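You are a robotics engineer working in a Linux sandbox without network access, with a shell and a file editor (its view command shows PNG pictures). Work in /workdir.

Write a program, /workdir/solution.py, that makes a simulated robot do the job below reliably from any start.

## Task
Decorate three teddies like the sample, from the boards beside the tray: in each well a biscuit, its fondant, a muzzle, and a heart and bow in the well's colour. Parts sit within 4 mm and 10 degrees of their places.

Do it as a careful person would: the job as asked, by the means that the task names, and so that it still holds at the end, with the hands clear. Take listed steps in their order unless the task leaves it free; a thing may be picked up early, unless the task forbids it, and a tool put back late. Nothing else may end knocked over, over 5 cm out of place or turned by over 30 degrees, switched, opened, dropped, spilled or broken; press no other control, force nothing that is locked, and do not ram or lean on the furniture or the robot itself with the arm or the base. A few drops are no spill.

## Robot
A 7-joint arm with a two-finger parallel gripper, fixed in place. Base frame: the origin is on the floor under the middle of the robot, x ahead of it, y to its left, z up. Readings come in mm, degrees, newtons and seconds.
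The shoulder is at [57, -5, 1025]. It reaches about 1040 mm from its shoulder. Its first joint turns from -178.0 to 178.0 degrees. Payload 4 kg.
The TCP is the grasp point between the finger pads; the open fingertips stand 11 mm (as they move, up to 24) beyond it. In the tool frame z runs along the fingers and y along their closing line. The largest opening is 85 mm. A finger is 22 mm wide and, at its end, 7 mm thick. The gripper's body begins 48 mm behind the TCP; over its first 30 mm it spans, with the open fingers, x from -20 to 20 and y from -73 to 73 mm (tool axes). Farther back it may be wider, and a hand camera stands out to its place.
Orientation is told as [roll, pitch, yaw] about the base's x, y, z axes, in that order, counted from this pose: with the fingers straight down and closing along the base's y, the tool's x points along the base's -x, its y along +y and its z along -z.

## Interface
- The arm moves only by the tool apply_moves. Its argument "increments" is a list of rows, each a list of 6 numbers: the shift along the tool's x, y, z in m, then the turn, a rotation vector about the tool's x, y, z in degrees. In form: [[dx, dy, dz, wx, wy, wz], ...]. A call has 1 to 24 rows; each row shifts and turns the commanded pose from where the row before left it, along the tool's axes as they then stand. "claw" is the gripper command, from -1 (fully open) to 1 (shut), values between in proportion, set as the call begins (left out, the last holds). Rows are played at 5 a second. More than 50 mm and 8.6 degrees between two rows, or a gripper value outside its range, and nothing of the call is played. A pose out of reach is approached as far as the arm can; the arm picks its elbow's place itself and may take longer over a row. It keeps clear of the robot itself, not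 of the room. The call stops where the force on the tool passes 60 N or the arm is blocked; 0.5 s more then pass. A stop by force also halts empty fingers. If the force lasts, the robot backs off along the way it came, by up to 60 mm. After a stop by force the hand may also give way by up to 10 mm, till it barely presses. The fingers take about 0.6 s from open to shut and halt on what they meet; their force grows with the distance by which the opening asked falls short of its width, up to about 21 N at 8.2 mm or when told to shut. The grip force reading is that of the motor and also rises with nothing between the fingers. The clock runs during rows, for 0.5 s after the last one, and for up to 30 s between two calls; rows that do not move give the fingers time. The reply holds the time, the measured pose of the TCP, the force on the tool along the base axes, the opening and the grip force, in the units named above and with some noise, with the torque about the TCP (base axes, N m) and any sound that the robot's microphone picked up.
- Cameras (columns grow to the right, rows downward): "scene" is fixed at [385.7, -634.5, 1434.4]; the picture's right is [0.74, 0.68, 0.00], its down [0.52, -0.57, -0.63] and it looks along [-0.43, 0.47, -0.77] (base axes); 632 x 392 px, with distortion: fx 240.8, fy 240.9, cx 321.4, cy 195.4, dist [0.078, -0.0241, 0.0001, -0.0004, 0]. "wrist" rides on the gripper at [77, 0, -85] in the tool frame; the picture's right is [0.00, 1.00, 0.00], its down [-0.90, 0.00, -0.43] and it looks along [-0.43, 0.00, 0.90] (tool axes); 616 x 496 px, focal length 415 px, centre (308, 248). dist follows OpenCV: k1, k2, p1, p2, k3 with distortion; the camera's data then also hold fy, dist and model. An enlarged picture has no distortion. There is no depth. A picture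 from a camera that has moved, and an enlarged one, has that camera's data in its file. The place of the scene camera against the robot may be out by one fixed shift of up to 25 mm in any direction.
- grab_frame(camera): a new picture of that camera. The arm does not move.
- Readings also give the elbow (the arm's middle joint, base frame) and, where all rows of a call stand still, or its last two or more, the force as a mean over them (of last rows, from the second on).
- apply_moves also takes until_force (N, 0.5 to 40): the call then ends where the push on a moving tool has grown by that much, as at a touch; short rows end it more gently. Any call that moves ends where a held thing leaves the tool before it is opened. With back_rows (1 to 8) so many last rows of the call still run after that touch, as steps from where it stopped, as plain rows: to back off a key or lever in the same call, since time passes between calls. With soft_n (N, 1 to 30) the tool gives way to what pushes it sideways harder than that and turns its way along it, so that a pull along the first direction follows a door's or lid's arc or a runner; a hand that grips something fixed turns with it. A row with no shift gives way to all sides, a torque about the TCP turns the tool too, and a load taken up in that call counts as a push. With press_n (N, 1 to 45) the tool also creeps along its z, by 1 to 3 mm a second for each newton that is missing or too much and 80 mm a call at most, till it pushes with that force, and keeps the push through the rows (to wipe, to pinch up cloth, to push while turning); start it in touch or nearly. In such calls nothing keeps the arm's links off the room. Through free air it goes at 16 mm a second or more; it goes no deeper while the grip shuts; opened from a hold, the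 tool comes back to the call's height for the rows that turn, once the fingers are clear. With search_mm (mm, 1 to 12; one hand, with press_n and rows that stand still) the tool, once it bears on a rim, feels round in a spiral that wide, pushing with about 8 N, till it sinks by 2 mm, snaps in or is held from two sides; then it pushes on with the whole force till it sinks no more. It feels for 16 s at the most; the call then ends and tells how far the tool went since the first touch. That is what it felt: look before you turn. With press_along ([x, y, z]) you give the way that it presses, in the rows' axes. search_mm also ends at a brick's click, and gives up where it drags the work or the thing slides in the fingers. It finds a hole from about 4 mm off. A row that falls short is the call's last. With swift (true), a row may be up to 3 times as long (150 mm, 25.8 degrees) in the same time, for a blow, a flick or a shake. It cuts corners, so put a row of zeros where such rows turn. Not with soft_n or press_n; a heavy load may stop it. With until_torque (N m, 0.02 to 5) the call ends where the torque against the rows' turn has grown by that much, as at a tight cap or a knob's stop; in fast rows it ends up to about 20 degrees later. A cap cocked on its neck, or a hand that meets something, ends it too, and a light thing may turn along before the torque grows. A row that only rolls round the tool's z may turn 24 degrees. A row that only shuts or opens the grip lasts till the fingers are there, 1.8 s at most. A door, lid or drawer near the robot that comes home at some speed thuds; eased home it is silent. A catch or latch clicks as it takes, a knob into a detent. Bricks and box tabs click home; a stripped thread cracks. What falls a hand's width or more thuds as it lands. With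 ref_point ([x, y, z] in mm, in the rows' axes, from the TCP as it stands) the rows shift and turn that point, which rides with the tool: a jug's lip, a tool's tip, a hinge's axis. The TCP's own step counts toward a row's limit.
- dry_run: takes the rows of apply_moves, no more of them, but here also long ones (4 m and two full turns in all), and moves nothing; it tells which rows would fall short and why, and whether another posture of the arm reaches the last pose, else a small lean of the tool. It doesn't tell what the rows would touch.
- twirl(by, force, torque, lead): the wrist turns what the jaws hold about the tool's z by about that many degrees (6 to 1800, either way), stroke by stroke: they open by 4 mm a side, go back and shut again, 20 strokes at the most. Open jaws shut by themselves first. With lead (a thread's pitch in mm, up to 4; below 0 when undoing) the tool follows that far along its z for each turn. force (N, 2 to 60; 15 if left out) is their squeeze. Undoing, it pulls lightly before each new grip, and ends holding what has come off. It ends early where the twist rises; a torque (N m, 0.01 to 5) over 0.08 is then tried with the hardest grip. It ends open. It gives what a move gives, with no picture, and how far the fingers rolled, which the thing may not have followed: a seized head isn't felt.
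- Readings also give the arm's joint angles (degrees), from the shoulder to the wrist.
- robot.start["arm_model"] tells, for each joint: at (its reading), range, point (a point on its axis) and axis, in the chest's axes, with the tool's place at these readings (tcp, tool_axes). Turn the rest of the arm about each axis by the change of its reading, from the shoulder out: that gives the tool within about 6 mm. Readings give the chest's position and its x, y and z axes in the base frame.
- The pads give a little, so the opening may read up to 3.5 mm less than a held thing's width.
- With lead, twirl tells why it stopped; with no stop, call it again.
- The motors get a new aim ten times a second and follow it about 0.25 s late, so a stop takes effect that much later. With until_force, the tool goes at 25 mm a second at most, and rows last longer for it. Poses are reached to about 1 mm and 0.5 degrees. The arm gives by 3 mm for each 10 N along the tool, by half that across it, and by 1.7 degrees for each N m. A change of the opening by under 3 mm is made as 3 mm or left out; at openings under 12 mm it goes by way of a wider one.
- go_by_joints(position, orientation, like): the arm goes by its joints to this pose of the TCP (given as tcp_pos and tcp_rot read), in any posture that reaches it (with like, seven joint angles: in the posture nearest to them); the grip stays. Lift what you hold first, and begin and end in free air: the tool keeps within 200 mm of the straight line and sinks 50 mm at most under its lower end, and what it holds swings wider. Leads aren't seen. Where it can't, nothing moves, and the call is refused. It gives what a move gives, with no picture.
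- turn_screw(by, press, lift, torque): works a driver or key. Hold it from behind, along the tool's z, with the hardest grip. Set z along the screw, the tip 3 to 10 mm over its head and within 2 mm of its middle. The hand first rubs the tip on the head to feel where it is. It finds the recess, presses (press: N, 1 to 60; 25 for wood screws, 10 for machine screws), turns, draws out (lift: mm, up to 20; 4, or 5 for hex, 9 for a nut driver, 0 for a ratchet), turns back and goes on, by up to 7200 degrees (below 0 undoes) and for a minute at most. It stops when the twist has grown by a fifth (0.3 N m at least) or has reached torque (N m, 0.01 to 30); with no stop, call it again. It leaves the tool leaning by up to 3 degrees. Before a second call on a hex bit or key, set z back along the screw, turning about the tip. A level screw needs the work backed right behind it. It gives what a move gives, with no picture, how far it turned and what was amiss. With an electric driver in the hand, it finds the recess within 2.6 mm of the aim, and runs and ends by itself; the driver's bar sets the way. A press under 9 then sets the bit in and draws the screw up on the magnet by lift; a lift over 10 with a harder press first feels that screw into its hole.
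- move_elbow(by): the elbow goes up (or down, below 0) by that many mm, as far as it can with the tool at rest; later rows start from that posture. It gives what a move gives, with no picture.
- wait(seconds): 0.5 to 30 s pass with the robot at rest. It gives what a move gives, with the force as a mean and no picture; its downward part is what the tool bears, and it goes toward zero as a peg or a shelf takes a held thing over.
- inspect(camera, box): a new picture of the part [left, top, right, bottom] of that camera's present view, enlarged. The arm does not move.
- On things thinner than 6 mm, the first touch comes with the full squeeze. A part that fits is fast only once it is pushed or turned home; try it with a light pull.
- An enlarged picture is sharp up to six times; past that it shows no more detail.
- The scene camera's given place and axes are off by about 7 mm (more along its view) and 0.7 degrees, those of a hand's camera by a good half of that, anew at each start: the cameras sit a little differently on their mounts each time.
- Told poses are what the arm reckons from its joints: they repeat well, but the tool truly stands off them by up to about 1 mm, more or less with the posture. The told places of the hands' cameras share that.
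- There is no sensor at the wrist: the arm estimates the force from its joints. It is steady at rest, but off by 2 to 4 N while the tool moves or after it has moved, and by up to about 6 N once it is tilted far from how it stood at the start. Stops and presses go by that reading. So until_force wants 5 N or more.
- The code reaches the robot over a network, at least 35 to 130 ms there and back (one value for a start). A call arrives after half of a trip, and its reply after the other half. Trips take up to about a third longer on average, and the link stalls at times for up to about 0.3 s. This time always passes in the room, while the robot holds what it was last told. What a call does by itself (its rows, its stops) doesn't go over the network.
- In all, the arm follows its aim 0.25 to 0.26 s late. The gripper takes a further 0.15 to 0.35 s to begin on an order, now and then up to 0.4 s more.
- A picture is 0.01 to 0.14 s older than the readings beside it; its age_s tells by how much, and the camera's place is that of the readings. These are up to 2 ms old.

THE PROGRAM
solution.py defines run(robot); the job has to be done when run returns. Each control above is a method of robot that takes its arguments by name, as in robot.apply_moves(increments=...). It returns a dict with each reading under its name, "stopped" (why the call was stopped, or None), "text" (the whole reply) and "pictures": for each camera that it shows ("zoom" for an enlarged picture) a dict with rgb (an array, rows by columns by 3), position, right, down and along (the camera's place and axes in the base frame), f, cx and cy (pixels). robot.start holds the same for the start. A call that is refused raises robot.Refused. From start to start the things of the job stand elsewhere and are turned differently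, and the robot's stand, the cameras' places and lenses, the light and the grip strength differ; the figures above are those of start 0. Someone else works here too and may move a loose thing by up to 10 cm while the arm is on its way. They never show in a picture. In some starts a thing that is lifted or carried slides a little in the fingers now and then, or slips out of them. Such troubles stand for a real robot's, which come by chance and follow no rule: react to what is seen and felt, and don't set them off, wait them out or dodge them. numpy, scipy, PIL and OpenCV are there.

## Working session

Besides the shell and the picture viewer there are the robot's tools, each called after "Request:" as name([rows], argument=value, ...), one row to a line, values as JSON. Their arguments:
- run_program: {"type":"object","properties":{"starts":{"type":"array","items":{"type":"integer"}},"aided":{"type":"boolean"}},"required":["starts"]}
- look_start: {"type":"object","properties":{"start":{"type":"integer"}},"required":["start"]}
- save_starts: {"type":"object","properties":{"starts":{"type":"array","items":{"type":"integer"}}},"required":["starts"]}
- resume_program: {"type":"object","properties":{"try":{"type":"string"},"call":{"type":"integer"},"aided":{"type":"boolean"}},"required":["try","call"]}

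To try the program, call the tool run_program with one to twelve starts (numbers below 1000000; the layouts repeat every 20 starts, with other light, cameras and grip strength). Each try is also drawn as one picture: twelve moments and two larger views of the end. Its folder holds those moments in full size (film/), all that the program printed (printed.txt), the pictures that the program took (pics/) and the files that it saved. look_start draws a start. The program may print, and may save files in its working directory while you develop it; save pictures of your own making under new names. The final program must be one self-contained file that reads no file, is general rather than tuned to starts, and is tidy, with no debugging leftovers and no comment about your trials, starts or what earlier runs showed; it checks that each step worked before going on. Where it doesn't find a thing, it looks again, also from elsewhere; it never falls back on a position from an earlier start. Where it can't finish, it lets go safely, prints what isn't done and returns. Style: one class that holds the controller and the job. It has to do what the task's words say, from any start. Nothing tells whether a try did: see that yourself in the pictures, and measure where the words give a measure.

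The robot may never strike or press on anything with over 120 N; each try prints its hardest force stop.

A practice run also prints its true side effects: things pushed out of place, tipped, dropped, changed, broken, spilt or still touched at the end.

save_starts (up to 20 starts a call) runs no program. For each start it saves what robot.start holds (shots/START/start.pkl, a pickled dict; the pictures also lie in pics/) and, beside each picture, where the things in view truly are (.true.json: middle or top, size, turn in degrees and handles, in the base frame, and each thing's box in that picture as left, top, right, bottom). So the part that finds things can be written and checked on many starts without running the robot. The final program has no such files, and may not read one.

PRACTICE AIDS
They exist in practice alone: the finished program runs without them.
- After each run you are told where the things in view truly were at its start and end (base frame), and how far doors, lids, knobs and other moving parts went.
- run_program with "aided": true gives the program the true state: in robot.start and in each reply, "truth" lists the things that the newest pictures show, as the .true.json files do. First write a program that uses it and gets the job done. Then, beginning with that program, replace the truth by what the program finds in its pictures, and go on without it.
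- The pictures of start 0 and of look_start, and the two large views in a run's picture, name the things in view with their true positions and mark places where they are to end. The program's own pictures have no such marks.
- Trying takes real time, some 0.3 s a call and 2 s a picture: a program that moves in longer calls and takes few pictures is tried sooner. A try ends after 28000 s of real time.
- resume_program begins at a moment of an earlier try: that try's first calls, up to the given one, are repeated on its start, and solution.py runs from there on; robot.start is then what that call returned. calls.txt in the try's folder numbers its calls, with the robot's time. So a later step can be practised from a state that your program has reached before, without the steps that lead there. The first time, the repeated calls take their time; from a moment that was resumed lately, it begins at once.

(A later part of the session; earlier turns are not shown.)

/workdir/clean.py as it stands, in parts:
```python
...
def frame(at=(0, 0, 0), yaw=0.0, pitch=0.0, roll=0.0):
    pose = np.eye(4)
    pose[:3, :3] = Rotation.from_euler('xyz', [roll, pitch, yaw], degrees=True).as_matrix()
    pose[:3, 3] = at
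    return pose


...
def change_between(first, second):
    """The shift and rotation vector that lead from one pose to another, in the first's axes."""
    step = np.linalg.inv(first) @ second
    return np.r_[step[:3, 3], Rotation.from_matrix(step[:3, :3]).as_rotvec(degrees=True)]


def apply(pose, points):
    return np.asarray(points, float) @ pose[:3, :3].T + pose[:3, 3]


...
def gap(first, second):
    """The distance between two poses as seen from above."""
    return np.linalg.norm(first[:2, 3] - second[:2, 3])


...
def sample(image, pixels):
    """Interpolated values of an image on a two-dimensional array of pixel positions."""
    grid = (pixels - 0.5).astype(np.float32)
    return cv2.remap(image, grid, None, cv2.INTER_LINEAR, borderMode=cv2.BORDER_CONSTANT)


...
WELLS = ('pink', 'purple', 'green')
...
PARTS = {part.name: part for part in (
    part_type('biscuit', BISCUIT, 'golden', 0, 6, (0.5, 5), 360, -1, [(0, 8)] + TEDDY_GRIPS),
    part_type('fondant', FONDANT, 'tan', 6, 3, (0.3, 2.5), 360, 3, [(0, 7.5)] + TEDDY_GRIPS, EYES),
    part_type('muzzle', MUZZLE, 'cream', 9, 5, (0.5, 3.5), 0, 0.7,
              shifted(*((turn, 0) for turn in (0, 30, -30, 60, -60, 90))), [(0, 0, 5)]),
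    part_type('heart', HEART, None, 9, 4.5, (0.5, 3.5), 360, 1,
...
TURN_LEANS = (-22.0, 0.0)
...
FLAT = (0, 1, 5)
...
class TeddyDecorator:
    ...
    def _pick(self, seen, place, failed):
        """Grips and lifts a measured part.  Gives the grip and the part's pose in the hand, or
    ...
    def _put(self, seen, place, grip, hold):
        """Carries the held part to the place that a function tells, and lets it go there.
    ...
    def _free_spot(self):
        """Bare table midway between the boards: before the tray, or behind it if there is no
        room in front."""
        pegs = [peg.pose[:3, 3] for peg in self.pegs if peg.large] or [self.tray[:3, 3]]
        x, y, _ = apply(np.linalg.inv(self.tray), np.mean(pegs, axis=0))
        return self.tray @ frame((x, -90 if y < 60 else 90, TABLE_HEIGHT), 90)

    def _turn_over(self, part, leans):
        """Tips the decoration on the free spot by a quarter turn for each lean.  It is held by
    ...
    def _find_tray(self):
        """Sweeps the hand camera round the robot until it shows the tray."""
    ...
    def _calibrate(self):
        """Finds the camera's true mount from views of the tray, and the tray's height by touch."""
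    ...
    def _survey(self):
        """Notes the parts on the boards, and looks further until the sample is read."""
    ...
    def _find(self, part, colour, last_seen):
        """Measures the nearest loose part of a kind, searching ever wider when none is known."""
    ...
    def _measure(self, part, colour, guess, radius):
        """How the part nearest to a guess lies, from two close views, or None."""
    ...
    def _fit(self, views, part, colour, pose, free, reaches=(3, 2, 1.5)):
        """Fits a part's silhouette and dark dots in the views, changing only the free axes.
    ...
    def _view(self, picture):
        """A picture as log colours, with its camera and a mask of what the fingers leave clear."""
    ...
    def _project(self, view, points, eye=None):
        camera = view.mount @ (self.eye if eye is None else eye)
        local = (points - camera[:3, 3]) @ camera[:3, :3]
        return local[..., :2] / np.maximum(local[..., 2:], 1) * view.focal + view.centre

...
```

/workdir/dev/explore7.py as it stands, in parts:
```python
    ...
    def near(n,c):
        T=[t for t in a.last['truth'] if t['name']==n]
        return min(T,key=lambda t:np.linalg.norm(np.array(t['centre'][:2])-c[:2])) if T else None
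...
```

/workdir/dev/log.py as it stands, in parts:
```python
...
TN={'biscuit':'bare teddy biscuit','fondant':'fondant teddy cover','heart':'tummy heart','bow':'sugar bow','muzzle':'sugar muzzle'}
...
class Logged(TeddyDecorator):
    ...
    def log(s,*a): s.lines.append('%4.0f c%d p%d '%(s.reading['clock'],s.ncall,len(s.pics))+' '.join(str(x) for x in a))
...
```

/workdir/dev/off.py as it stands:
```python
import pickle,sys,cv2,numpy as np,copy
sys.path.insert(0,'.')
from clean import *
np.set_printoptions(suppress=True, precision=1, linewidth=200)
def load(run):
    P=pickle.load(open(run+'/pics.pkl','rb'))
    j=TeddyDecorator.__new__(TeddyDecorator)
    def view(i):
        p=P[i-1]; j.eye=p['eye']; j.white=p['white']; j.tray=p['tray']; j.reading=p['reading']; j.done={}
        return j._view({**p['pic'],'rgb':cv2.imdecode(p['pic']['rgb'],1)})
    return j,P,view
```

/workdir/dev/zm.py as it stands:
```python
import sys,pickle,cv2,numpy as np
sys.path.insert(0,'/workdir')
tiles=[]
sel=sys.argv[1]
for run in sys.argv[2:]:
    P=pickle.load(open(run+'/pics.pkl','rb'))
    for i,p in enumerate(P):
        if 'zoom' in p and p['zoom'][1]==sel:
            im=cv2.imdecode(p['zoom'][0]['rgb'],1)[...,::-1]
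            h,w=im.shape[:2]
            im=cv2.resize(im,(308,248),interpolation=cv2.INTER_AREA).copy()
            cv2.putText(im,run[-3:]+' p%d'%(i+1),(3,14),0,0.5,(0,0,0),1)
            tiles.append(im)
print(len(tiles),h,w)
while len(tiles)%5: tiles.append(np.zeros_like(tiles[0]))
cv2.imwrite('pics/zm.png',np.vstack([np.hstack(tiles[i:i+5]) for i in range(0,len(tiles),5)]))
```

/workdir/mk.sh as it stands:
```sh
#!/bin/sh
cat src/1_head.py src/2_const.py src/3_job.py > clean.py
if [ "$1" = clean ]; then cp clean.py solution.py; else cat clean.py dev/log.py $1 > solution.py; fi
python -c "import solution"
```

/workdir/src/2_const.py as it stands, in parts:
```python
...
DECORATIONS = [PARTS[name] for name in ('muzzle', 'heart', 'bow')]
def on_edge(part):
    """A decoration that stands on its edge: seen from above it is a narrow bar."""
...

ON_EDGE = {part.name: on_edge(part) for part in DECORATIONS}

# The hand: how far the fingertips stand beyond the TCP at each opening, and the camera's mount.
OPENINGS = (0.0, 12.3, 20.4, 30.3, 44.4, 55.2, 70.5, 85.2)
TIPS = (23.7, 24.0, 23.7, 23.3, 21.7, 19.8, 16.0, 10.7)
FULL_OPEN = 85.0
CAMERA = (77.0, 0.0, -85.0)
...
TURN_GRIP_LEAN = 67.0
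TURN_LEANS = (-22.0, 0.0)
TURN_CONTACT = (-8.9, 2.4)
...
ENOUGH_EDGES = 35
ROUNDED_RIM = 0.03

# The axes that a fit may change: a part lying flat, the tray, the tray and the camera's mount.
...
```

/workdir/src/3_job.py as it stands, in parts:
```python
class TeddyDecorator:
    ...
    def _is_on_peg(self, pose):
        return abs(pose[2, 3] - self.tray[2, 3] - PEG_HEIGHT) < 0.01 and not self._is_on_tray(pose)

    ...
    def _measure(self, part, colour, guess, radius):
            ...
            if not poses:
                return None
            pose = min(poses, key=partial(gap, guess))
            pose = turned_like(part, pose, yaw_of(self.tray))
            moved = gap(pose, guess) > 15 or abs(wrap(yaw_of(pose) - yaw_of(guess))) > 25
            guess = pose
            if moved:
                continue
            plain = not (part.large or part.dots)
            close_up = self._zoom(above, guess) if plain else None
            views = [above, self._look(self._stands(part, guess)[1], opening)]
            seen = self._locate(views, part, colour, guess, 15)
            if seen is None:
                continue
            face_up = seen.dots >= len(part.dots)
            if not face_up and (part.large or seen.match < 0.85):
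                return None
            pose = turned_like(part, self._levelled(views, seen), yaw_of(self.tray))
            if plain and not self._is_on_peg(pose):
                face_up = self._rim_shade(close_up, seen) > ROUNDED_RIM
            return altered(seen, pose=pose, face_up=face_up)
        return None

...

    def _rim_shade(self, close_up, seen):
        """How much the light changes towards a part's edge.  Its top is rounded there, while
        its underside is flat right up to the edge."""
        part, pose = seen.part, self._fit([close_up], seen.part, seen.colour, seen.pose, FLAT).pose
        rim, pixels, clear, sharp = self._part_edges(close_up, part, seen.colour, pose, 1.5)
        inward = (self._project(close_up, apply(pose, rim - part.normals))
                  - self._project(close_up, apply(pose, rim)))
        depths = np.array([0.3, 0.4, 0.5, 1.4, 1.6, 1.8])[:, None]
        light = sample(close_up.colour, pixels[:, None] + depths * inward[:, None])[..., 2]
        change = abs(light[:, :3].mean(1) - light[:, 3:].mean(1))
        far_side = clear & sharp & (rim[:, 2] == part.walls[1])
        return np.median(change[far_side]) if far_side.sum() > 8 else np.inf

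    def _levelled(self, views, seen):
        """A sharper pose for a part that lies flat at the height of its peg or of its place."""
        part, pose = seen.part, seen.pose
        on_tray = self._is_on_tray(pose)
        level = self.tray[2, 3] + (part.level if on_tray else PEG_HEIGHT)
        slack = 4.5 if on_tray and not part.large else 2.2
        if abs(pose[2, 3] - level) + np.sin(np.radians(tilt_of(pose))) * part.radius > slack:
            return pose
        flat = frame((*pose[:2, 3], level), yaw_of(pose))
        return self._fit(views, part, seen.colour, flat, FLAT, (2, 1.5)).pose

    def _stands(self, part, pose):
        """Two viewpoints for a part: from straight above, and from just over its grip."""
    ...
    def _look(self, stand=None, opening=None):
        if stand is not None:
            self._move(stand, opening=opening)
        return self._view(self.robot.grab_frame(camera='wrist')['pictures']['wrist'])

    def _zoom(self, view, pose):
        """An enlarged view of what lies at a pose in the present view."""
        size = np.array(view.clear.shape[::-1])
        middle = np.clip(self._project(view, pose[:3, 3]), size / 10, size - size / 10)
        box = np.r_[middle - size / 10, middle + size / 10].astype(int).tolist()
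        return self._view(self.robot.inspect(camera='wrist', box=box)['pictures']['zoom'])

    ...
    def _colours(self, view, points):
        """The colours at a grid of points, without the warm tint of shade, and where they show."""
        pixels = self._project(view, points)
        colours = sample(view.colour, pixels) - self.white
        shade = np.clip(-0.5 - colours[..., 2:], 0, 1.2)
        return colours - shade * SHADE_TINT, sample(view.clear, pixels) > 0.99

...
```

View /workdir/pics/zm.png

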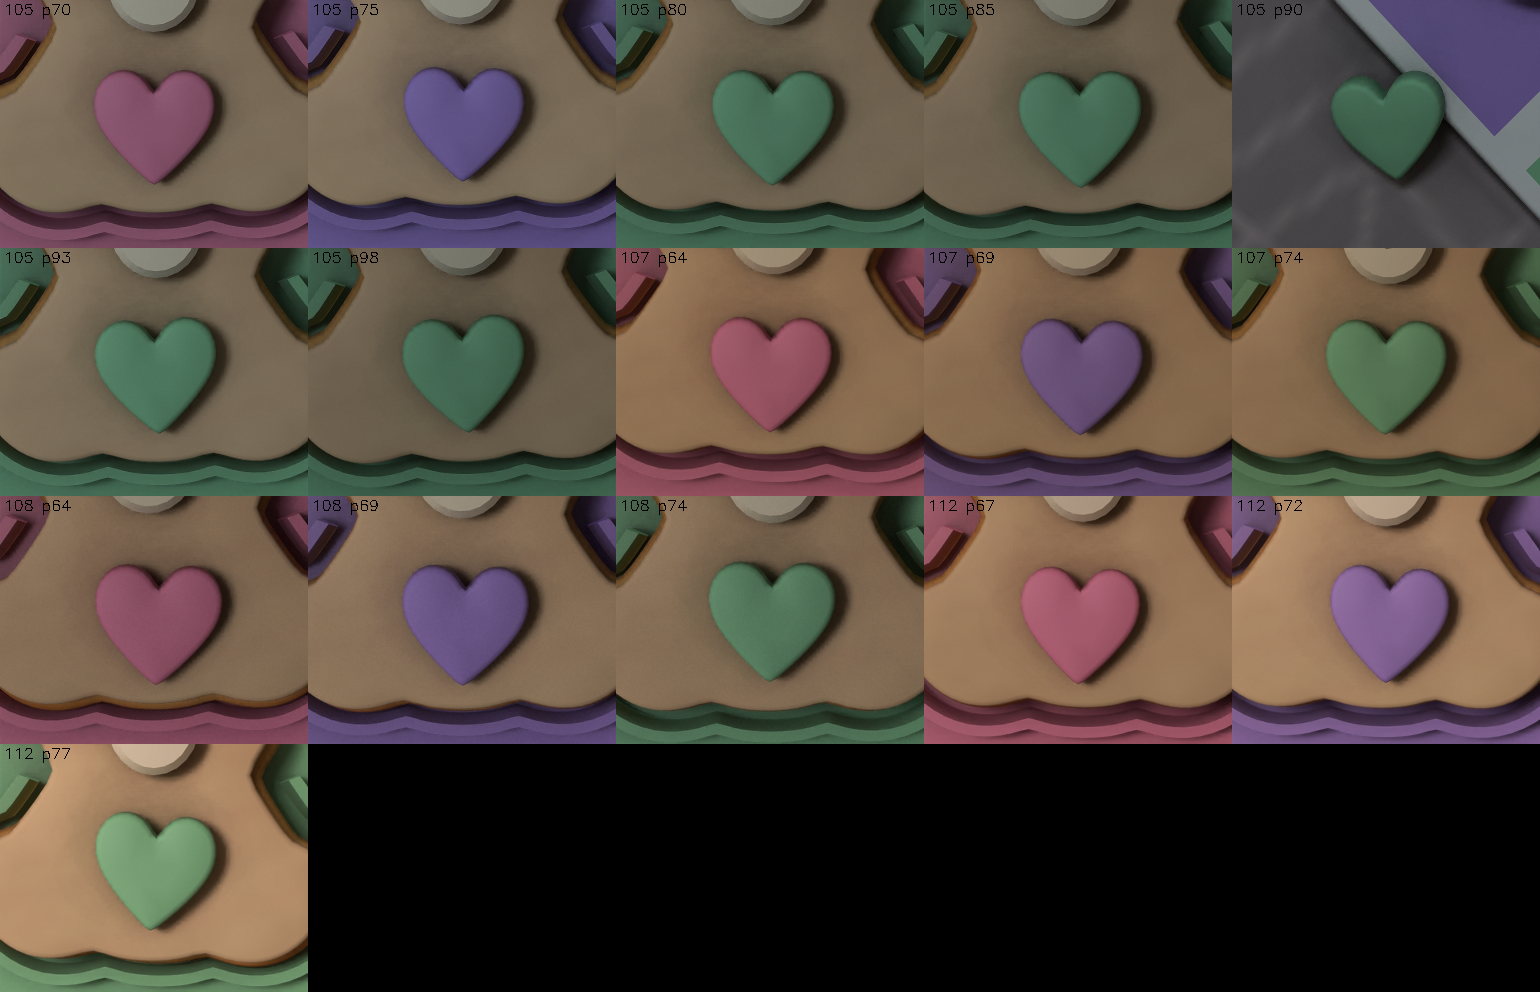

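```bash
cd /workdir && ls runs/020_* runs/021_*; cat dev/x5.py | head -80; cat dev/t9.py | head -60
```

```text
runs/020_start102:
calls.txt
film
film.png
log.txt
pics
pics.pkl
printed.txt
solution.py

runs/020_start105:
calls.txt
film
film.png
log.txt
pics
pics.pkl
printed.txt
solution.py

runs/021_start101:
calls.txt
film
film.png
log.txt
pics
pics.pkl
printed.txt
solution.py

runs/021_start110:
calls.txt
film
film.png
log.txt
pics
pics.pkl
printed.txt
solution.py
class X(Logged):
    def true_pose(s,part,near,lim=70):
        c=[t for t in s.truth if t['name']==TN[part.name] and np.linalg.norm(np.array(t['centre'][:2])-near[:2,3])<lim]
        return min(c,key=lambda t:np.linalg.norm(np.array(t['centre'][:2])-near[:2,3])) if c else None
    def run(s):
        s._find_tray(); s._calibrate()
        s._scan(apply(s.tray,(-300,-100,0)))
        stage=s.tray@frame((0,-90,TABLE_HEIGHT),90)
        part,colour=PARTS['muzzle'],'cream'
        pose=s._find(part,colour,None); grip=part.grips[0]; tilt=0; n=0
        for k in range(16):
            held=s._pick(1,part,pose,[])
            if not held: print('pickfail'); break
            g,hold=held
            tool=stage@np.linalg.inv(hold)
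            s._move(s._at_carry_height(tool,part,g,hold),step=25,careful=True)
            tool=raised(tool,max(0.3,s._rise_needed(s._relief(-5),tool,g.width)+0.5))
            s._move(raised(tool,6),step=10); s._lower(tool); s._grip(g.width+8); s._move(raised(s.aim,15))
            a,b,h,o=((66,-55,2,14),(68,-62,15,14),(66,-55,2,3),(68,-68,30,14))[n%4]; n+=tilt>150
            def hand(lean,h=0,x=0): return stage@frame((0,x,h+11*abs(np.sin(np.radians(lean)))))@grip_pose(np.eye(4),grip,0,-90,lean)
            def corner(lean,h=0): return hand(lean,h,np.sign(lean)*(11*np.cos(np.radians(lean))+1.5))
            s._move(corner(a,15),opening=grip.width+8); s._move(corner(a,6),step=10); out='t%d %s'%(tilt,(a,b,h,o))
            if s._lower(corner(a,0.3)): out+=' T'; s._settle(raised(s.aim,0.5))
            s.cur=(part,stage,grip); s._grip(grip.width-SQUEEZE); s.slipped=False
            s._move(raised(s.aim,25),step=10)
            s._move(hand(b,h+18),step=15,careful=True); s._move(hand(b,h+5),step=10)
            if s._lower(hand(b,h)): out+=' T'
            s.tag='held'; s._look(); t=s.true_pose(part,stage)
            out+=' held%d'%s._holding()+(' t%d z%d'%(t['tilt'],t['foot_top_z'][0]-750) if t else ' ?')
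            at=apply(np.linalg.inv(stage),t['centre']) if t else np.zeros(3)
            s._grip(grip.width+o); s._move(raised(s.aim,40))
            s.tag=f'{part.name} {colour} find'
            for st in list(s._stands(part,stage@frame(yaw=-90)))+[s._overhead(stage[:3,3],200),s._overhead(s.tray[:3,3],290)]:
                s._look(st,50); t=s.true_pose(part,stage)
                if t: break
            if not t: print(out,'gone'); break
            d=apply(np.linalg.inv(stage),t['centre'])-at; tilt=t['tilt']
            print(out,'-> t%d(%d,%d)'%(t['tilt'],d[0],d[1]))
            guess=frame((*t['centre'][:2],stage[2,3]),t['yaw'])
            pose=turned_like(part,guess,yaw_of(stage))
            if 30<tilt<150:
                for st in s._stands(part,guess): s._look(st,50)
    def score(s): pass
Logged=X
from off import *
import json,glob
# rim shade on the saved zooms, on-edge fits
j,P,view=load('runs/020_start105')
f=sorted(glob.glob('runs/020_start105/pics/*zoom.png'))
view(60)
for k,name,col,lab in ((9,'heart','purple',180),(12,'heart','purple',0),(15,'heart','purple',180),(21,'bow','green',0)):
    d=json.load(open(f[k][:-3]+'json')); d['rgb']=cv2.imread(f[k])[...,::-1]; j.reading={**j.reading,'tcp_pos':[0,0,2000]}
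    z=j._view(d); z.clear[2:-2,2:-2]=1; part=PARTS[name]
    ray=z.mount[:3,:3]@np.array([(308-d['cx'])/d['f'],(248-d['cy'])/d['f'],1]); c=z.mount[:3,3]+ray*(753-z.mount[2,3])/ray[2]
    pose=j._spot(z,part,col,frame((c[0],c[1],750)),12)[0]
    print(name,lab,j._rim_shade(z,SimpleNamespace(part=part,colour=col,pose=pose)))
TN={'heart':'tummy heart','bow':'sugar bow','muzzle':'sugar muzzle'}
for run,idx in (('020_start105',(20,21,28,29,40,41,96,97,107,108)),('021_start101',(20,21)),('021_start110',(16,17,24,25))):
    j,P,view=load('runs/'+run)
    for i in idx:
        v=view(i); k='bow' if i>90 else 'muzzle'; col='green' if i>90 else 'cream'
        t=[t for t in P[i-1]['truth'] if t['name']==TN[k] and t['tilt']>60][0]
        print(run,i,[(round(gap(q,frame(t['centre']))),'%.2f'%j._fit([v],ON_EDGE[k],col,q,FLAT).match) for q in j._spot(v,ON_EDGE[k],col,frame((*t['centre'][:2],755)),130)])
```

```bash
cd /workdir && cat > dev/x6.py <<'E'
class X(Logged):
    def true_of(s,part,near,lim=80):
        c=[t for t in s.truth if t['name']==TN[part.name] and np.linalg.norm(np.array(t['centre'][:2])-near[:2,3])<lim]
        return min(c,key=lambda t:np.linalg.norm(np.array(t['centre'][:2])-near[:2,3])) if c else None
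    def run(s):
        s._find_tray(); s._calibrate(); s._survey(); s.well=0
        rng=np.random.default_rng(int(s.tray[0,3]*10))
        for w,name in enumerate(('heart','bow','muzzle')):
            part=PARTS[name]; colour=part.colour or WELLS[rng.integers(3)]; last=None; out=name+' '+colour+':'
            for k in range(5):
                seen=s._find(part,colour,last)
                if seen is None: out+=' lost'; break
                t=s.true_of(part,seen.pose,15)
                d=change_between(s._free_spot(),seen.pose)
                out+=' [%s %s %d,%d]'%(t and int(t['tilt']),'up' if seen.face_up else 'down' if seen.part.flat else 'edge',d[0],d[1])
                place=s._free_spot if k<4 else (lambda: s.tray@frame(((w-1)*86,4,0)))
                held=s._pick(seen,place(),[])
                arrived=held and s._put(seen,place,*held)
                if not arrived: out+=' x'
                if arrived and k<4: s._turn_over(part,TURN_LEANS if seen.part.flat else TURN_LEANS[1:])
                last=s.aim
            s._measure(part,colour,place(),60)
            s.stock[name,colour]=[]
            print(out)
    def score(s): pass
Logged=X
E
./mk.sh dev/x6.py
```

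```text
(no output)
```

Request:
run_program(starts=[105,112,102], aided=true)

```text
start 105: the program ran to its end; ended at 1070 s after 619 calls; force stops 0; side effects: none; picture: runs/023_start105/film.png
truly, at the start (base frame, mm): teddy tray middle [536.0, 327.0, 754.0], turned -48.0 degrees; bare teddy biscuit middle [299.0, 609.0, 765.0], turned -49.0 degrees; fondant teddy cover middle [700.0, 188.0, 764.0], turned -37.0 degrees; sugar muzzle middle [279.0, 484.0, 764.0], turned -49.0 degrees; tummy heart middle [764.0, 38.0, 764.0], turned -37.0 degrees; sugar bow middle [650.0, 86.0, 765.0], turned -37.0 degrees; bare teddy biscuit middle [353.0, 547.0, 765.0], turned -49.0 degrees; fondant teddy cover middle [766.0, 139.0, 764.0], turned -37.0 degrees; sugar muzzle middle [309.0, 450.0, 764.0], turned -49.0 degrees; tummy heart middle [636.0, 134.0, 764.0], turned -37.0 degrees; sugar bow middle [714.0, 38.0, 765.0], turned -37.0 degrees; bare teddy biscuit middle [406.0, 485.0, 765.0], turned -49.0 degrees; fondant teddy cover middle [831.0, 90.0, 764.0], turned -37.0 degrees; sugar muzzle middle [338.0, 416.0, 764.0], turned -49.0 degrees; tummy heart middle [700.0, 86.0, 764.0], turned -37.0 degrees; sugar bow middle [778.0, -10.0, 764.0], turned -37.0 degrees
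truly, at the end (base frame, mm): teddy tray middle [536.0, 327.0, 754.0], turned -48.0 degrees; bare teddy biscuit middle [299.0, 609.0, 765.0], turned -49.0 degrees; fondant teddy cover middle [700.0, 188.0, 764.0], turned -37.0 degrees; sugar muzzle middle [279.0, 484.0, 764.0], turned -49.0 degrees; sugar bow middle [538.0, 329.0, 757.0], turned -47.0 degrees; bare teddy biscuit middle [353.0, 547.0, 765.0], turned -49.0 degrees; sugar muzzle middle [309.0, 450.0, 764.0], turned -49.0 degrees; tummy heart middle [480.0, 393.0, 757.0], turned -50.0 degrees; bare teddy biscuit middle [406.0, 485.0, 765.0], turned -49.0 degrees; sugar muzzle middle [594.0, 270.0, 757.0], turned -94.0 degrees; rolling pin middle [749.0, 381.0, 763.0], turned 170.0 degrees; drying board middle [734.0, 98.0, 756.0], turned -37.0 degrees; fondant heart middle [811.0, 492.0, 759.0]; fondant heart middle [762.0, 534.0, 759.0]; kitchen scale middle [950.0, 217.0, 759.0], turned -45.0 degrees; heart cutter middle [637.0, 635.0, 760.0], turned -45.0 degrees
truly, parts that move: pink gift box lid turns from 0 (shut) to 125 (open) degrees: -0 at the start, -0 to -0 on the way, -0 at the end
heart purple: [0 up 36,-211] [180 down -1,7] [0 up 0,8] [180 down -4,19] [0 up 0,13]
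bow pink: [0 up 14,-256] x [0 up 1,-29] [None up 0,1] [0 up 0,2] [None up 0,2]
muzzle cream: [0 up 1,197] [180 down 0,5] [0 up 0,-1] [180 down 0,-2] [0 up -1,9]
cpu 35 pics 76 notes 20 slips 1

start 112: the program ran to its end; ended at 1076 s after 640 calls; force stops 0; side effects: none; picture: runs/023_start112/film.png
truly, at the start (base frame, mm): teddy tray middle [447.0, 411.0, 754.0], turned -44.0 degrees; bare teddy biscuit middle [211.0, 691.0, 765.0], turned -43.0 degrees; fondant teddy cover middle [652.0, 258.0, 764.0], turned -48.0 degrees; tummy heart middle [687.0, 98.0, 764.0], turned -48.0 degrees; sugar bow middle [584.0, 166.0, 765.0], turned -48.0 degrees; bare teddy biscuit middle [271.0, 635.0, 765.0], turned -43.0 degrees; fondant teddy cover middle [707.0, 197.0, 764.0], turned -48.0 degrees; tummy heart middle [579.0, 216.0, 764.0], turned -48.0 degrees; sugar bow middle [638.0, 107.0, 765.0], turned -48.0 degrees; bare teddy biscuit middle [331.0, 579.0, 765.0], turned -43.0 degrees; fondant teddy cover middle [763.0, 136.0, 764.0], turned -48.0 degrees; tummy heart middle [633.0, 157.0, 764.0], turned -48.0 degrees; sugar bow middle [692.0, 48.0, 764.0], turned -48.0 degrees; drying board middle [669.0, 162.0, 756.0], turned -48.0 degrees
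truly, at the end (base frame, mm): teddy tray middle [447.0, 411.0, 754.0], turned -44.0 degrees; bare teddy biscuit middle [211.0, 691.0, 765.0], turned -43.0 degrees; fondant teddy cover middle [652.0, 258.0, 764.0], turned -48.0 degrees; tummy heart middle [687.0, 98.0, 764.0], turned -48.0 degrees; sugar bow middle [584.0, 166.0, 765.0], turned -48.0 degrees; bare teddy biscuit middle [271.0, 635.0, 765.0], turned -43.0 degrees; fondant teddy cover middle [707.0, 197.0, 764.0], turned -48.0 degrees; tummy heart middle [579.0, 216.0, 764.0], turned -48.0 degrees; sugar bow middle [451.0, 414.0, 760.0], turned 135.0 degrees; bare teddy biscuit middle [331.0, 579.0, 765.0], turned -43.0 degrees; fondant teddy cover middle [763.0, 136.0, 764.0], turned -48.0 degrees; sugar muzzle middle [515.0, 352.0, 757.0], turned -29.0 degrees; sugar bow middle [692.0, 48.0, 764.0], turned -48.0 degrees; rolling pin middle [678.0, 452.0, 763.0], turned 170.0 degrees; drying board middle [669.0, 162.0, 756.0], turned -48.0 degrees; fondant heart middle [691.0, 605.0, 759.0]
truly, parts that move: kitchen scale tare button slides from 0 (shut) to 2 (open) mm: -0 at the start, -0 to -0 on the way, -0 at the end
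heart green: [0 up 37,-309] [180 down 0,7] [0 up 0,11] [0 up 0,-12] [180 down 0,6]
bow purple: [0 up 4,-347] [180 up -1,2] [0 up 0,-3] [180 up -1,7] [90 edge 0,2]
muzzle cream: [0 up 33,190] [180 down 0,3] [0 up 1,18] [180 down 4,10] [0 up 2,13]
cpu 34 pics 75 notes 25 slips 0

start 102: the program ran to its end; ended at 997 s after 599 calls; force stops 0; side effects: none; picture: runs/023_start102/film.png
truly, at the start (base frame, mm): teddy tray middle [465.0, 310.0, 754.0], turned -55.0 degrees; bare teddy biscuit middle [203.0, 612.0, 765.0], turned -39.0 degrees; fondant teddy cover middle [654.0, 192.0, 764.0], turned -47.0 degrees; sugar muzzle middle [205.0, 485.0, 764.0], turned -39.0 degrees; tummy heart middle [692.0, 33.0, 764.0], turned -47.0 degrees; sugar bow middle [588.0, 99.0, 765.0], turned -47.0 degrees; bare teddy biscuit middle [266.0, 560.0, 765.0], turned -39.0 degrees; fondant teddy cover middle [711.0, 133.0, 764.0], turned -47.0 degrees; sugar muzzle middle [240.0, 456.0, 764.0], turned -39.0 degrees; tummy heart middle [582.0, 149.0, 764.0], turned -47.0 degrees; sugar bow middle [643.0, 41.0, 765.0], turned -47.0 degrees; bare teddy biscuit middle [330.0, 508.0, 765.0], turned -39.0 degrees; fondant teddy cover middle [767.0, 73.0, 764.0], turned -47.0 degrees; sugar muzzle middle [275.0, 428.0, 764.0], turned -39.0 degrees; tummy heart middle [637.0, 91.0, 764.0], turned -47.0 degrees; sugar bow middle [698.0, -17.0, 764.0], turned -47.0 degrees
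truly, at the end (base frame, mm): teddy tray middle [465.0, 310.0, 754.0], turned -55.0 degrees; bare teddy biscuit middle [203.0, 611.0, 765.0], turned -39.0 degrees; fondant teddy cover middle [654.0, 192.0, 764.0], turned -47.0 degrees; sugar bow middle [469.0, 312.0, 757.0], turned 126.0 degrees; bare teddy biscuit middle [266.0, 560.0, 765.0], turned -39.0 degrees; fondant teddy cover middle [711.0, 133.0, 764.0], turned -47.0 degrees; tummy heart middle [582.0, 149.0, 764.0], turned -47.0 degrees; sugar bow middle [643.0, 41.0, 765.0], turned -47.0 degrees; bare teddy biscuit middle [330.0, 508.0, 765.0], turned -39.0 degrees; fondant teddy cover middle [767.0, 73.0, 764.0], turned -47.0 degrees; sugar muzzle middle [518.0, 242.0, 757.0], turned -40.0 degrees; tummy heart middle [637.0, 91.0, 764.0], turned -47.0 degrees; sugar bow middle [698.0, -17.0, 764.0], turned -47.0 degrees; rolling pin middle [678.0, 381.0, 763.0], turned 170.0 degrees; drying board middle [673.0, 97.0, 756.0], turned -47.0 degrees; fondant heart middle [740.0, 492.0, 759.0]
truly, parts that move: kitchen scale tare button slides from 0 (shut) to 2 (open) mm: -0 at the start, -0 to -0 on the way, -0 at the end
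heart pink: [0 up 115,-356] [180 down 0,9] [0 up 0,7] [180 down 0,7] [0 up 0,8]
bow pink: [0 up 68,-241] [90 edge 1,4] [0 up 0,2] [90 edge 0,4] [0 up 0,3]
muzzle cream: [0 up 2,206] [180 down 0,4] [0 up 1,9] [180 down 0,8] [0 up 0,10]
cpu 35 pics 76 notes 22 slips 0
```

```bash
cd /workdir && grep -h " rim " runs/023_*/log.txt; python dev/zm.py bow runs/023_*; cp pics/zm.png pics/zm_bow.png; python dev/zm.py heart runs/023_*; python dev/digest.py runs/023_*; grep -h '!!' runs/023_*/log.txt | grep -v 'TURN\|measure'
```

```text
 159 c93 p20   rim heart pink 0.007 true(387 266 z750-755 y35 t180)
 243 c138 p24   rim heart pink 0.066 true(387 264 z750-754 y-144 t0)
 325 c181 p28   rim heart pink 0.009 true(387 264 z750-755 y34 t180)
 408 c226 p32   rim heart pink 0.056 true(387 265 z750-754 y-145 t0)
 432 c242 p35   rim heart pink 0.130 true(417 381 z755-759 y-61 t0)
 551 c316 p45   rim bow pink 0.076 true(391 260 z750-755 y35 t0)
 668 c389 p52   rim bow pink 0.074 true(390 261 z750-755 y36 t0)
 692 c406 p55   rim bow pink 0.186 true(469 312 z755-760 y126 t0)
 153 c86 p20   rim heart purple 0.005 true(462 272 z750-755 y50 t180)
 234 c134 p24   rim heart purple 0.068 true(463 274 z750-754 y-139 t0)
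 328 c184 p28   rim heart purple 0.006 true(453 279 z750-755 y27 t180)
 415 c227 p32   rim heart purple 0.068 true(460 277 z750-754 y-138 t0)
 440 c243 p35   rim heart purple 0.107 true(480 393 z755-759 y-50 t0)
 467 c264 p40   rim bow pink 0.429 true(489 247 z750-755 y28 t0)
 555 c313 p44   rim bow pink 0.106 
 636 c358 p48   rim bow pink 0.432 true(466 269 z750-755 y-138 t0)
 724 c407 p52   rim bow pink 0.096 
 751 c424 p55   rim bow pink 0.037 true(538 329 z755-760 y-47 t180)
 152 c85 p20   rim heart green 0.003 true(379 350 z750-755 y48 t180)
 230 c130 p24   rim heart green 0.072 true(376 354 z750-754 y-137 t0)
 319 c174 p28   rim heart green 0.244 true(393 337 z750-754 y33 t0)
 389 c218 p32   rim heart green 0.002 true(380 350 z750-755 y46 t180)
 413 c234 p35   rim heart green 0.003 true(388 472 z755-760 y138 t180)
 499 c293 p41   rim bow purple 0.035 true(383 347 z750-755 y46 t180)
 588 c336 p45   rim bow purple 0.103 true(387 343 z750-755 y-134 t0)
 666 c387 p49   rim bow purple 0.144 true(379 350 z750-755 y-136 t180)
11 496 616
15 496 616
== runs/023_start102
 T U2 p20(-5,t180)down U2 p24(-5,t0) U2 p28(-5,t180)down U2 p32(-5,t0) p35(0,t0) U2 T p40(-5,t90)edge T U1 p45(-5,t0) U2 T p48(-5,t90)edge T U1 p52(-5,t0) p55(0,t0) U2 p61(-5,t180)down U2 p65(-5,t0) U2 p69(-5,t180)down U2 p73(-5,t0) p76(0,t0)
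== runs/023_start105
 T U2 p20(-5,t180)down U2 p24(-5,t0) g0/3.5 U2 p28(-5,t180)down U2 p32(-5,t0) p35(0,t0) S p40(-5,t0) U2 p44() U2 p48(-5,t0) U2 p52() p55(0,t180)~t16 U2 T p61(-5,t180)down U2 p65(-5,t0) U2 T p69(-5,t180)down U2 p73(-5,t0) p76(0,t0)
== runs/023_start112
 T U2 p20(-5,t180)down U2 p24(-5,t0) U2 p28(-5,t0) U2 p32(-5,t180)down p35(0,t180)down U2 p41(-5,t180)~t0 U2 T p45(-5,t0) U2 p49(-5,t180)~t0 U2 T p52(-5,t90)edge ?p54(0,t90) U2 p60(-5,t180)down U2 p64(-5,t0) U2 p68(-5,t180)down U2 p72(-5,t0) p75(0,t0)
 492 c278 p38 !! stop touch [386.7, 264.5, 782.5] 19.4
 516 c293 p41 !! stop touch [391.1, 257.9, 778.9] 18.6
 607 c348 p46 !! stop touch [386.6, 264.2, 782.6] 19.4
 635 c366 p49 !! stop touch [391.3, 257.2, 777.9] 18.6
 459 c257 p37 !! stop SLIP [473.7, 260.8, 799.4] 16.4
 459 c257 p37 !!  put failed bow true(489 247 z750-755 y28 t0)
 822 c468 p58 !! stop touch [462.1, 273.6, 775.4] 13.2
 846 c483 p62 !!   held muzzle [ 0.  0.  0. -0.] (467.2 267.4 776.2 y41.6 t0.1) true(466 267 z776-781 y176 t180) w 12.8
 962 c549 p66 !! stop touch [462.0, 274.4, 784.4] 10.8
 569 c326 p42 !! stop touch [378.4, 351.0, 778.0] 18.7
 729 c428 p50 !! stop touch [377.7, 351.7, 782.4] 19.0
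 780 c458 p57 !!   held muzzle [-0.  0. -0. -0.] (383.9 345.0 776.6 y46.1 t0.2) true(385 345 z777-782 y47 t0) w 12.9
 853 c502 p61 !!   held muzzle [ 0. -0.  0. -0.] (384.9 344.9 776.6 y45.8 t0.2) true(386 345 z775-780 y95 t180) w 12.9
 999 c591 p69 !!   held muzzle [ 0. -0.  0.  0.] (384.0 345.0 776.7 y45.9 t0.1) true(385 345 z775-780 y94 t180) w 12.2
1066 c632 p73 !!   held muzzle [ 0.  0.  0. -0.] (511.2 353.2 776.1 y-43.9 t0.1) true(513 352 z776-781 y-34 t0) w 11.9
```

View /workdir/pics/zm_bow.png

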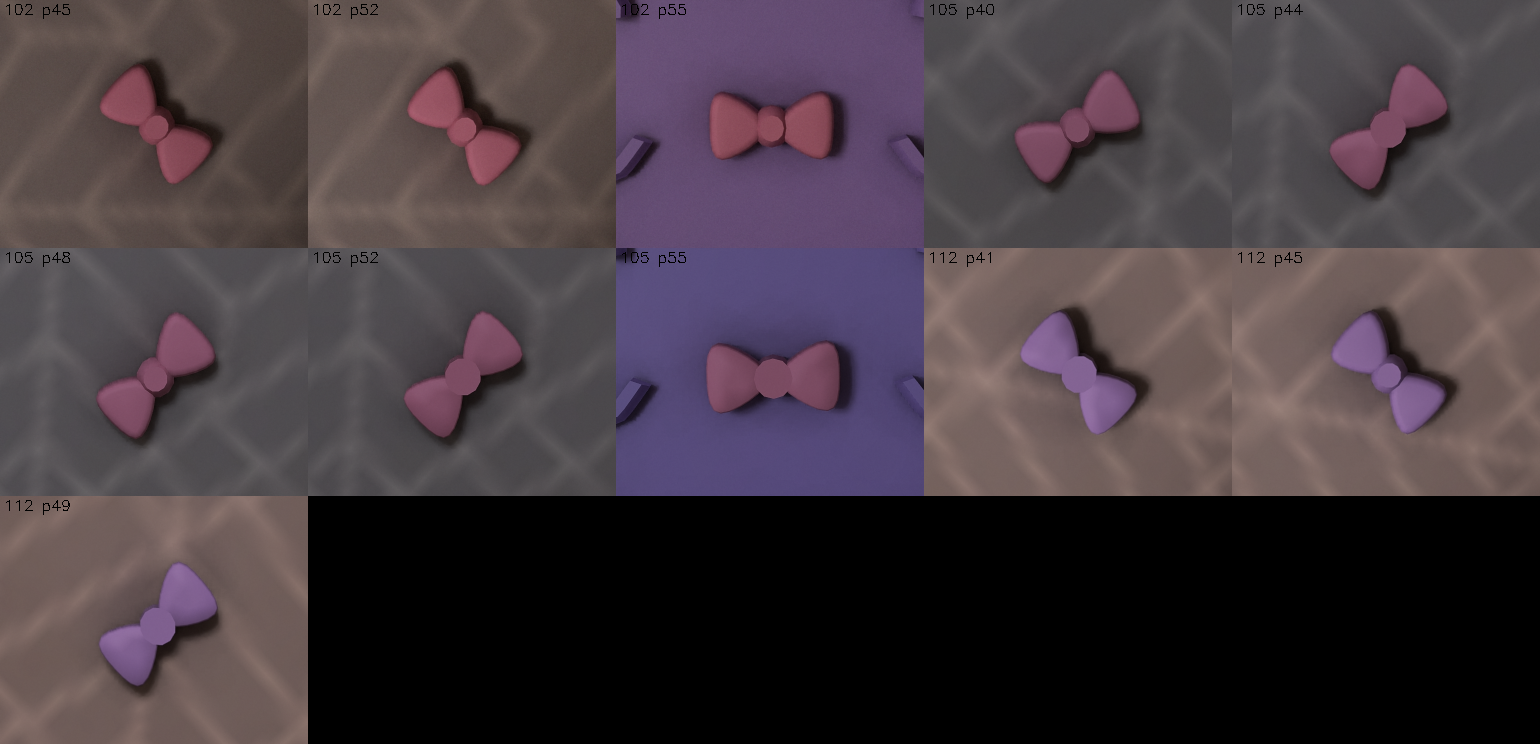

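View /workdir/pics/zm.png

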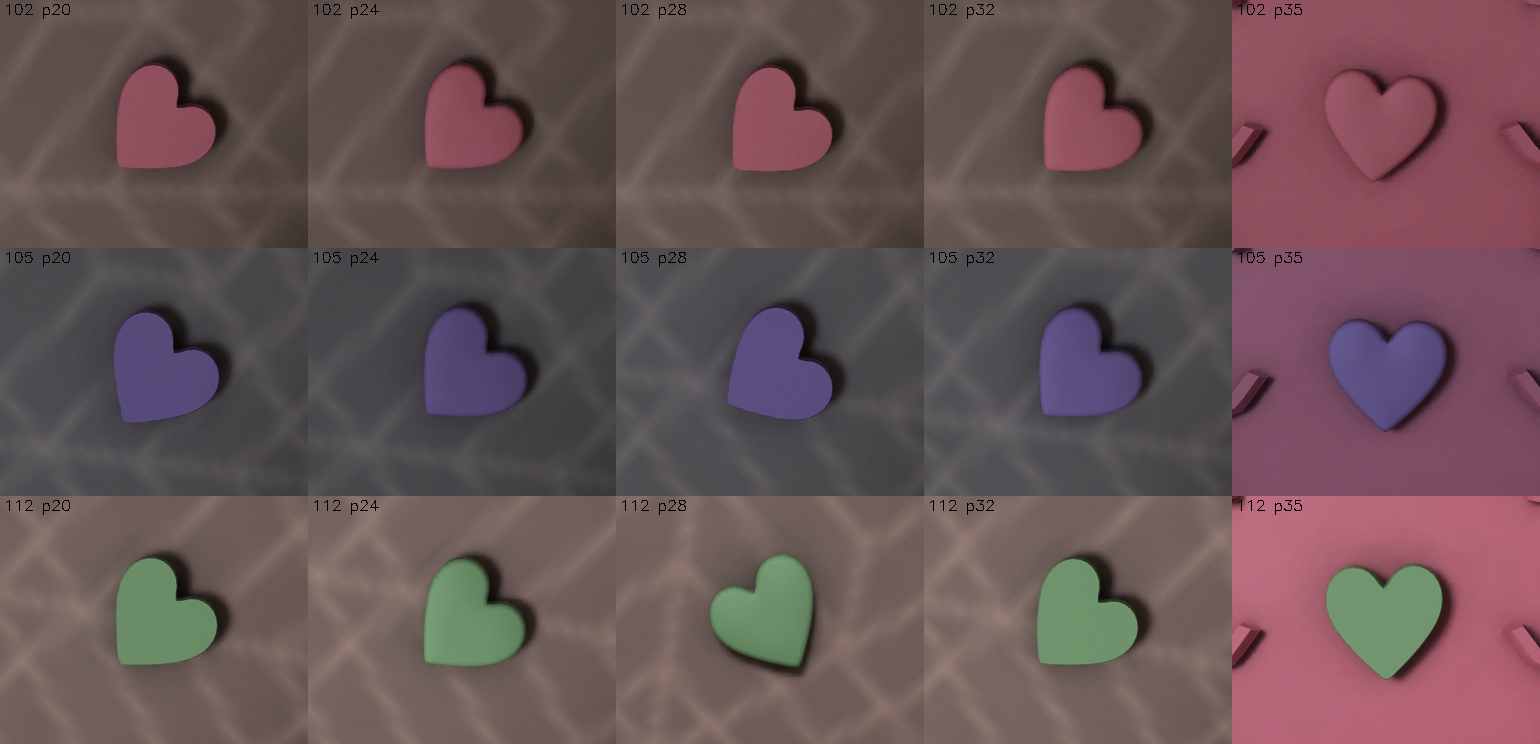

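```bash
cd /workdir && cat dev/off.py; cat > dev/t10.py <<'E'
from off import *
import glob
TN={'heart':'tummy heart','bow':'sugar bow'}
res={}
for run in sorted(glob.glob('runs/02[23]_*')):
    j,P,view=load(run)
    for i,p in enumerate(P):
        if 'zoom' not in p: continue
        view(i+1); zp,name,col,pose=p['zoom']; zp={**zp,'rgb':cv2.imdecode(zp['rgb'],1)}
        j.reading={**j.reading,'tcp_pos':[0,0,2000]}; z=j._view(zp); z.clear[2:-2,2:-2]=1
        part=PARTS[name]; pose=j._fit([z],part,col,pose,FLAT).pose
        c=[t for t in p['truth'] if t['name']==TN[name] and gap(pose,frame(t['centre']))<5]; lab=c[0]['tilt']>90 if c else True
        out=[]
        for r in (0,1,2):
            if name=='heart': ring=(part.points-(0.8,1.2,1.6)[r]*part.normals); ring=ring[[cv2.pointPolygonTest(part.points[:,:2].astype(np.float32),tuple(q[:2]),True)>(0.7,1.1,1.5)[r] for q in ring]]; top=4.5
            else: ring=PARTS['muzzle'].points*(2.0,2.2,2.4)[r]/7*(1,1.1,1); top=5
            pts=ring*np.linspace(0.5,1,6)[:,None,None]+(0,0,top)
            light=sample(z.colour,j._project(z,apply(pose,pts)))[...,2]
            out.append(np.ptp(np.percentile(light,(5,95))))
        res.setdefault((name,lab),[]).append(out)
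for k,v in res.items(): print(k); print(np.array2string(np.array(v).T,precision=3,max_line_width=220))
E
python dev/t10.py
```

```text
import pickle,sys,cv2,numpy as np,copy
sys.path.insert(0,'.')
from clean import *
np.set_printoptions(suppress=True, precision=1, linewidth=200)
def load(run):
    P=pickle.load(open(run+'/pics.pkl','rb'))
    j=TeddyDecorator.__new__(TeddyDecorator)
    def view(i):
        p=P[i-1]; j.eye=p['eye']; j.white=p['white']; j.tray=p['tray']; j.reading=p['reading']; j.done={}
        return j._view({**p['pic'],'rgb':cv2.imdecode(p['pic']['rgb'],1)})
    return j,P,view
('heart', False)
[[0.204 0.207 0.219 0.2   0.335 0.216 0.219 0.216 0.233 0.238 0.229 0.247 0.259 0.257 0.28  0.264 0.28  0.283 0.385 0.213 0.226 0.218 0.263 0.285]
 [0.142 0.144 0.151 0.151 0.167 0.148 0.149 0.141 0.15  0.162 0.137 0.15  0.159 0.152 0.156 0.163 0.176 0.184 0.177 0.156 0.158 0.142 0.167 0.156]
 [0.128 0.129 0.134 0.131 0.152 0.136 0.14  0.127 0.141 0.144 0.127 0.137 0.148 0.138 0.139 0.145 0.164 0.171 0.131 0.143 0.141 0.123 0.149 0.143]]
('bow', False)
[[0.357 0.389 0.415 0.396 0.378 0.422 0.404 0.423 0.474 0.598 0.519 0.527 0.548 0.609 0.641 0.397 0.552 0.534 0.611]
 [0.603 0.619 0.671 0.671 0.594 0.675 0.62  0.607 0.645 0.745 0.689 0.683 0.736 0.876 0.865 0.681 0.813 0.791 0.86 ]
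 [0.688 0.695 0.731 0.745 0.725 0.767 0.712 0.749 0.8   0.804 0.719 0.772 0.777 0.912 0.898 0.738 0.882 0.848 0.93 ]]
('heart', True)
[[0.059 0.064 0.027 0.025 0.014 0.015 0.015]
 [0.057 0.063 0.027 0.022 0.014 0.014 0.015]
 [0.057 0.059 0.026 0.021 0.014 0.014 0.014]]
('bow', True)
[[0.013 0.015 0.251 0.009 0.009]
 [0.014 0.016 0.468 0.01  0.01 ]
 [0.015 0.016 0.686 0.01  0.01 ]]
```

```bash
cd /workdir && cat > dev/t10.py <<'E'
from off import *
import glob
TN={'heart':'tummy heart','bow':'sugar bow'}
res={}
for run in sorted(glob.glob('runs/02[23]_*')):
    j,P,view=load(run)
    for i,p in enumerate(P):
        if 'zoom' not in p: continue
        view(i+1); zp,name,col,pose=p['zoom']; zp={**zp,'rgb':cv2.imdecode(zp['rgb'],1)}
        j.reading={**j.reading,'tcp_pos':[0,0,2000]}; z=j._view(zp); z.clear[2:-2,2:-2]=1
        part=PARTS[name]
        c=[t for t in p['truth'] if t['name']==TN[name] and gap(pose,frame(t['centre']))<5]; lab=c[0]['tilt']>90 if c else True
        out=[]
        for r in (0,1,2):
            if name=='heart': ring=part.points*(0.92,0.88,0.84)[r]+(0,0.1,0)
            else: ring=PARTS['muzzle'].points*(2.1,2.3,2.5)[r]/7*(1,1.1,1)
            pts=ring*np.linspace(0.7,1,4)[:,None,None]+(0,0,4.7)
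            sp=[np.std(sample(z.colour,j._project(z,apply(pose,pts+(x,y,0))))[...,2]) for x in np.linspace(-1.5,1.5,11) for y in np.linspace(-1.5,1.5,11)]
            out.append(min(sp))
        res.setdefault((name,lab),[]).append(out)
for k,v in res.items(): print(k); print(np.array2string(np.array(v).T,precision=3,max_line_width=220))
E
python dev/t10.py
```

```text
('heart', False)
[[0.077 0.07  0.075 0.066 0.085 0.072 0.071 0.078 0.077 0.075 0.072 0.07  0.071 0.085 0.079 0.078 0.102 0.113 0.084 0.081 0.081 0.082 0.087 0.099]
 [0.052 0.054 0.057 0.056 0.075 0.057 0.057 0.057 0.059 0.057 0.056 0.059 0.059 0.059 0.057 0.061 0.065 0.07  0.063 0.058 0.058 0.057 0.063 0.067]
 [0.047 0.048 0.05  0.05  0.065 0.05  0.051 0.047 0.05  0.053 0.047 0.053 0.054 0.049 0.051 0.053 0.057 0.06  0.05  0.052 0.052 0.048 0.053 0.056]]
('bow', False)
[[0.066 0.067 0.071 0.068 0.065 0.072 0.076 0.076 0.081 0.082 0.075 0.073 0.074 0.068 0.078 0.09  0.057 0.057 0.076]
 [0.1   0.098 0.104 0.102 0.1   0.109 0.1   0.108 0.109 0.124 0.109 0.105 0.113 0.115 0.117 0.119 0.087 0.089 0.125]
 [0.139 0.142 0.156 0.147 0.144 0.155 0.142 0.149 0.15  0.178 0.153 0.153 0.16  0.143 0.148 0.161 0.133 0.144 0.157]]
('heart', True)
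[[0.06  0.04  0.027 0.029 0.059 0.049 0.042]
 [0.019 0.021 0.009 0.007 0.006 0.005 0.005]
 [0.018 0.019 0.007 0.007 0.005 0.005 0.005]]
('bow', True)
[[0.004 0.004 0.004 0.003 0.003]
 [0.004 0.004 0.004 0.003 0.003]
 [0.005 0.005 0.005 0.006 0.003]]
```

```bash
cd /workdir && python - <<'E'
import re
p='src/3_job.py'; s=open(p).read()
a=s.index('    def _rim_shade('); b=s.index('    def _levelled(')
s=s[:a]+'''    def _shading(self, close_up, seen):
        """How unevenly the light falls on the patch where a part's top is rounded and its
        underside flat."""
        patch = PATCHES[seen.part.name] * np.linspace(0.7, 1, 4)[:, None, None]
        ticks = np.linspace(-1.5, 1.5, 11)
        return min(self._colours(close_up, apply(seen.pose, patch + (x, y, 4.7)))[0][..., 2].std()
                   for x, y in itertools.product(ticks, ticks))

'''+s[b:]
s=s.replace('''            plain = not (part.large or part.dots)
            close_up = self._zoom(above, guess) if plain else None
''','''            close_up = self._zoom(above, guess) if part.name in PATCHES else None
''')
s=s.replace('''            if plain and not self._is_on_peg(pose):
                face_up = self._rim_shade(close_up, seen) > ROUNDED_RIM
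''','''            if close_up and not self._is_on_peg(pose):
                face_up = self._shading(close_up, seen) > ROUNDED
''')
open(p,'w').write(s)
p='src/2_const.py'; s=open(p).read()
s=s.replace('ROUNDED_RIM = 0.03\n','ROUNDED = 0.035\n')
s=s.replace('''ON_EDGE = {part.name: on_edge(part) for part in DECORATIONS}
''','''ON_EDGE = {part.name: on_edge(part) for part in DECORATIONS}

# Parts without eyes or nose show by their shading which side is up: the heart all over, the bow
# on its knot.
PATCHES = {'heart': PARTS['heart'].points * 0.88, 'bow': PARTS['muzzle'].points * (0.33, 0.36, 0)}
''')
s=s.replace('TURN_LEANS = (-22.0, 0.0)','TURN_LEANS = (-22.0, 17.0)')
open(p,'w').write(s)
p='dev/log.py'; s=open(p).read()
s=s.replace('_rim_shade','_shading')
open(p,'w').write(s)
E
cat > dev/x6.py <<'E'
class X(Logged):
    def true_of(s,part,near,lim=80):
        c=[t for t in s.truth if t['name']==TN[part.name] and np.linalg.norm(np.array(t['centre'][:2])-near[:2,3])<lim]
        return min(c,key=lambda t:np.linalg.norm(np.array(t['centre'][:2])-near[:2,3])) if c else None
    def _set_down(s,tool,grip):
        super()._set_down(tool,grip)
        if s.turning:
            s.tag='between'; s._look(s._stands(s.turning,s._free_spot())[0],45); t=s.true_of(s.turning,s._free_spot())
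            s.out+=' %s'%(t and '%d@%d'%(t['tilt'],change_between(s._free_spot(),frame(t['centre']))[1]))
    def run(s):
        s._find_tray(); s._calibrate(); s._survey(); s.well=0; s.turning=None
        rng=np.random.default_rng(int(s.tray[0,3]*10))
        for w,(name,colour,leans) in enumerate((('bow','pink',(-22,17)),('bow','green',(-30,17)),('bow','purple',(-15,17)),('muzzle','cream',(-22,17)))):
            part=PARTS[name]; last=None; s.out=name+' '+str(leans)+':'
            for k in range(5):
                seen=s._find(part,colour,last)
                if seen is None: s.out+=' lost'; break
                t=s.true_of(part,seen.pose,15)
                s.out+=' [%s %s]'%(t and int(t['tilt']),'up' if seen.face_up else 'down' if seen.part.flat else 'edge')
                place=s._free_spot if k<4 else (lambda: s.tray@frame(((w%3-1)*86,w//3*20-10,0)))
                held=s._pick(seen,place(),[])
                arrived=held and s._put(seen,place,*held)
                if not arrived: s.out+=' x'
                s.turning=part
                if arrived and k<4: s._turn_over(part,leans if seen.part.flat else leans[1:])
                last=s.aim; s.turning=None
            s.stock[name,colour]=[]
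            print(s.out)
    def score(s): pass
Logged=X
E
./mk.sh dev/x6.py
```

```text
(no output)
```

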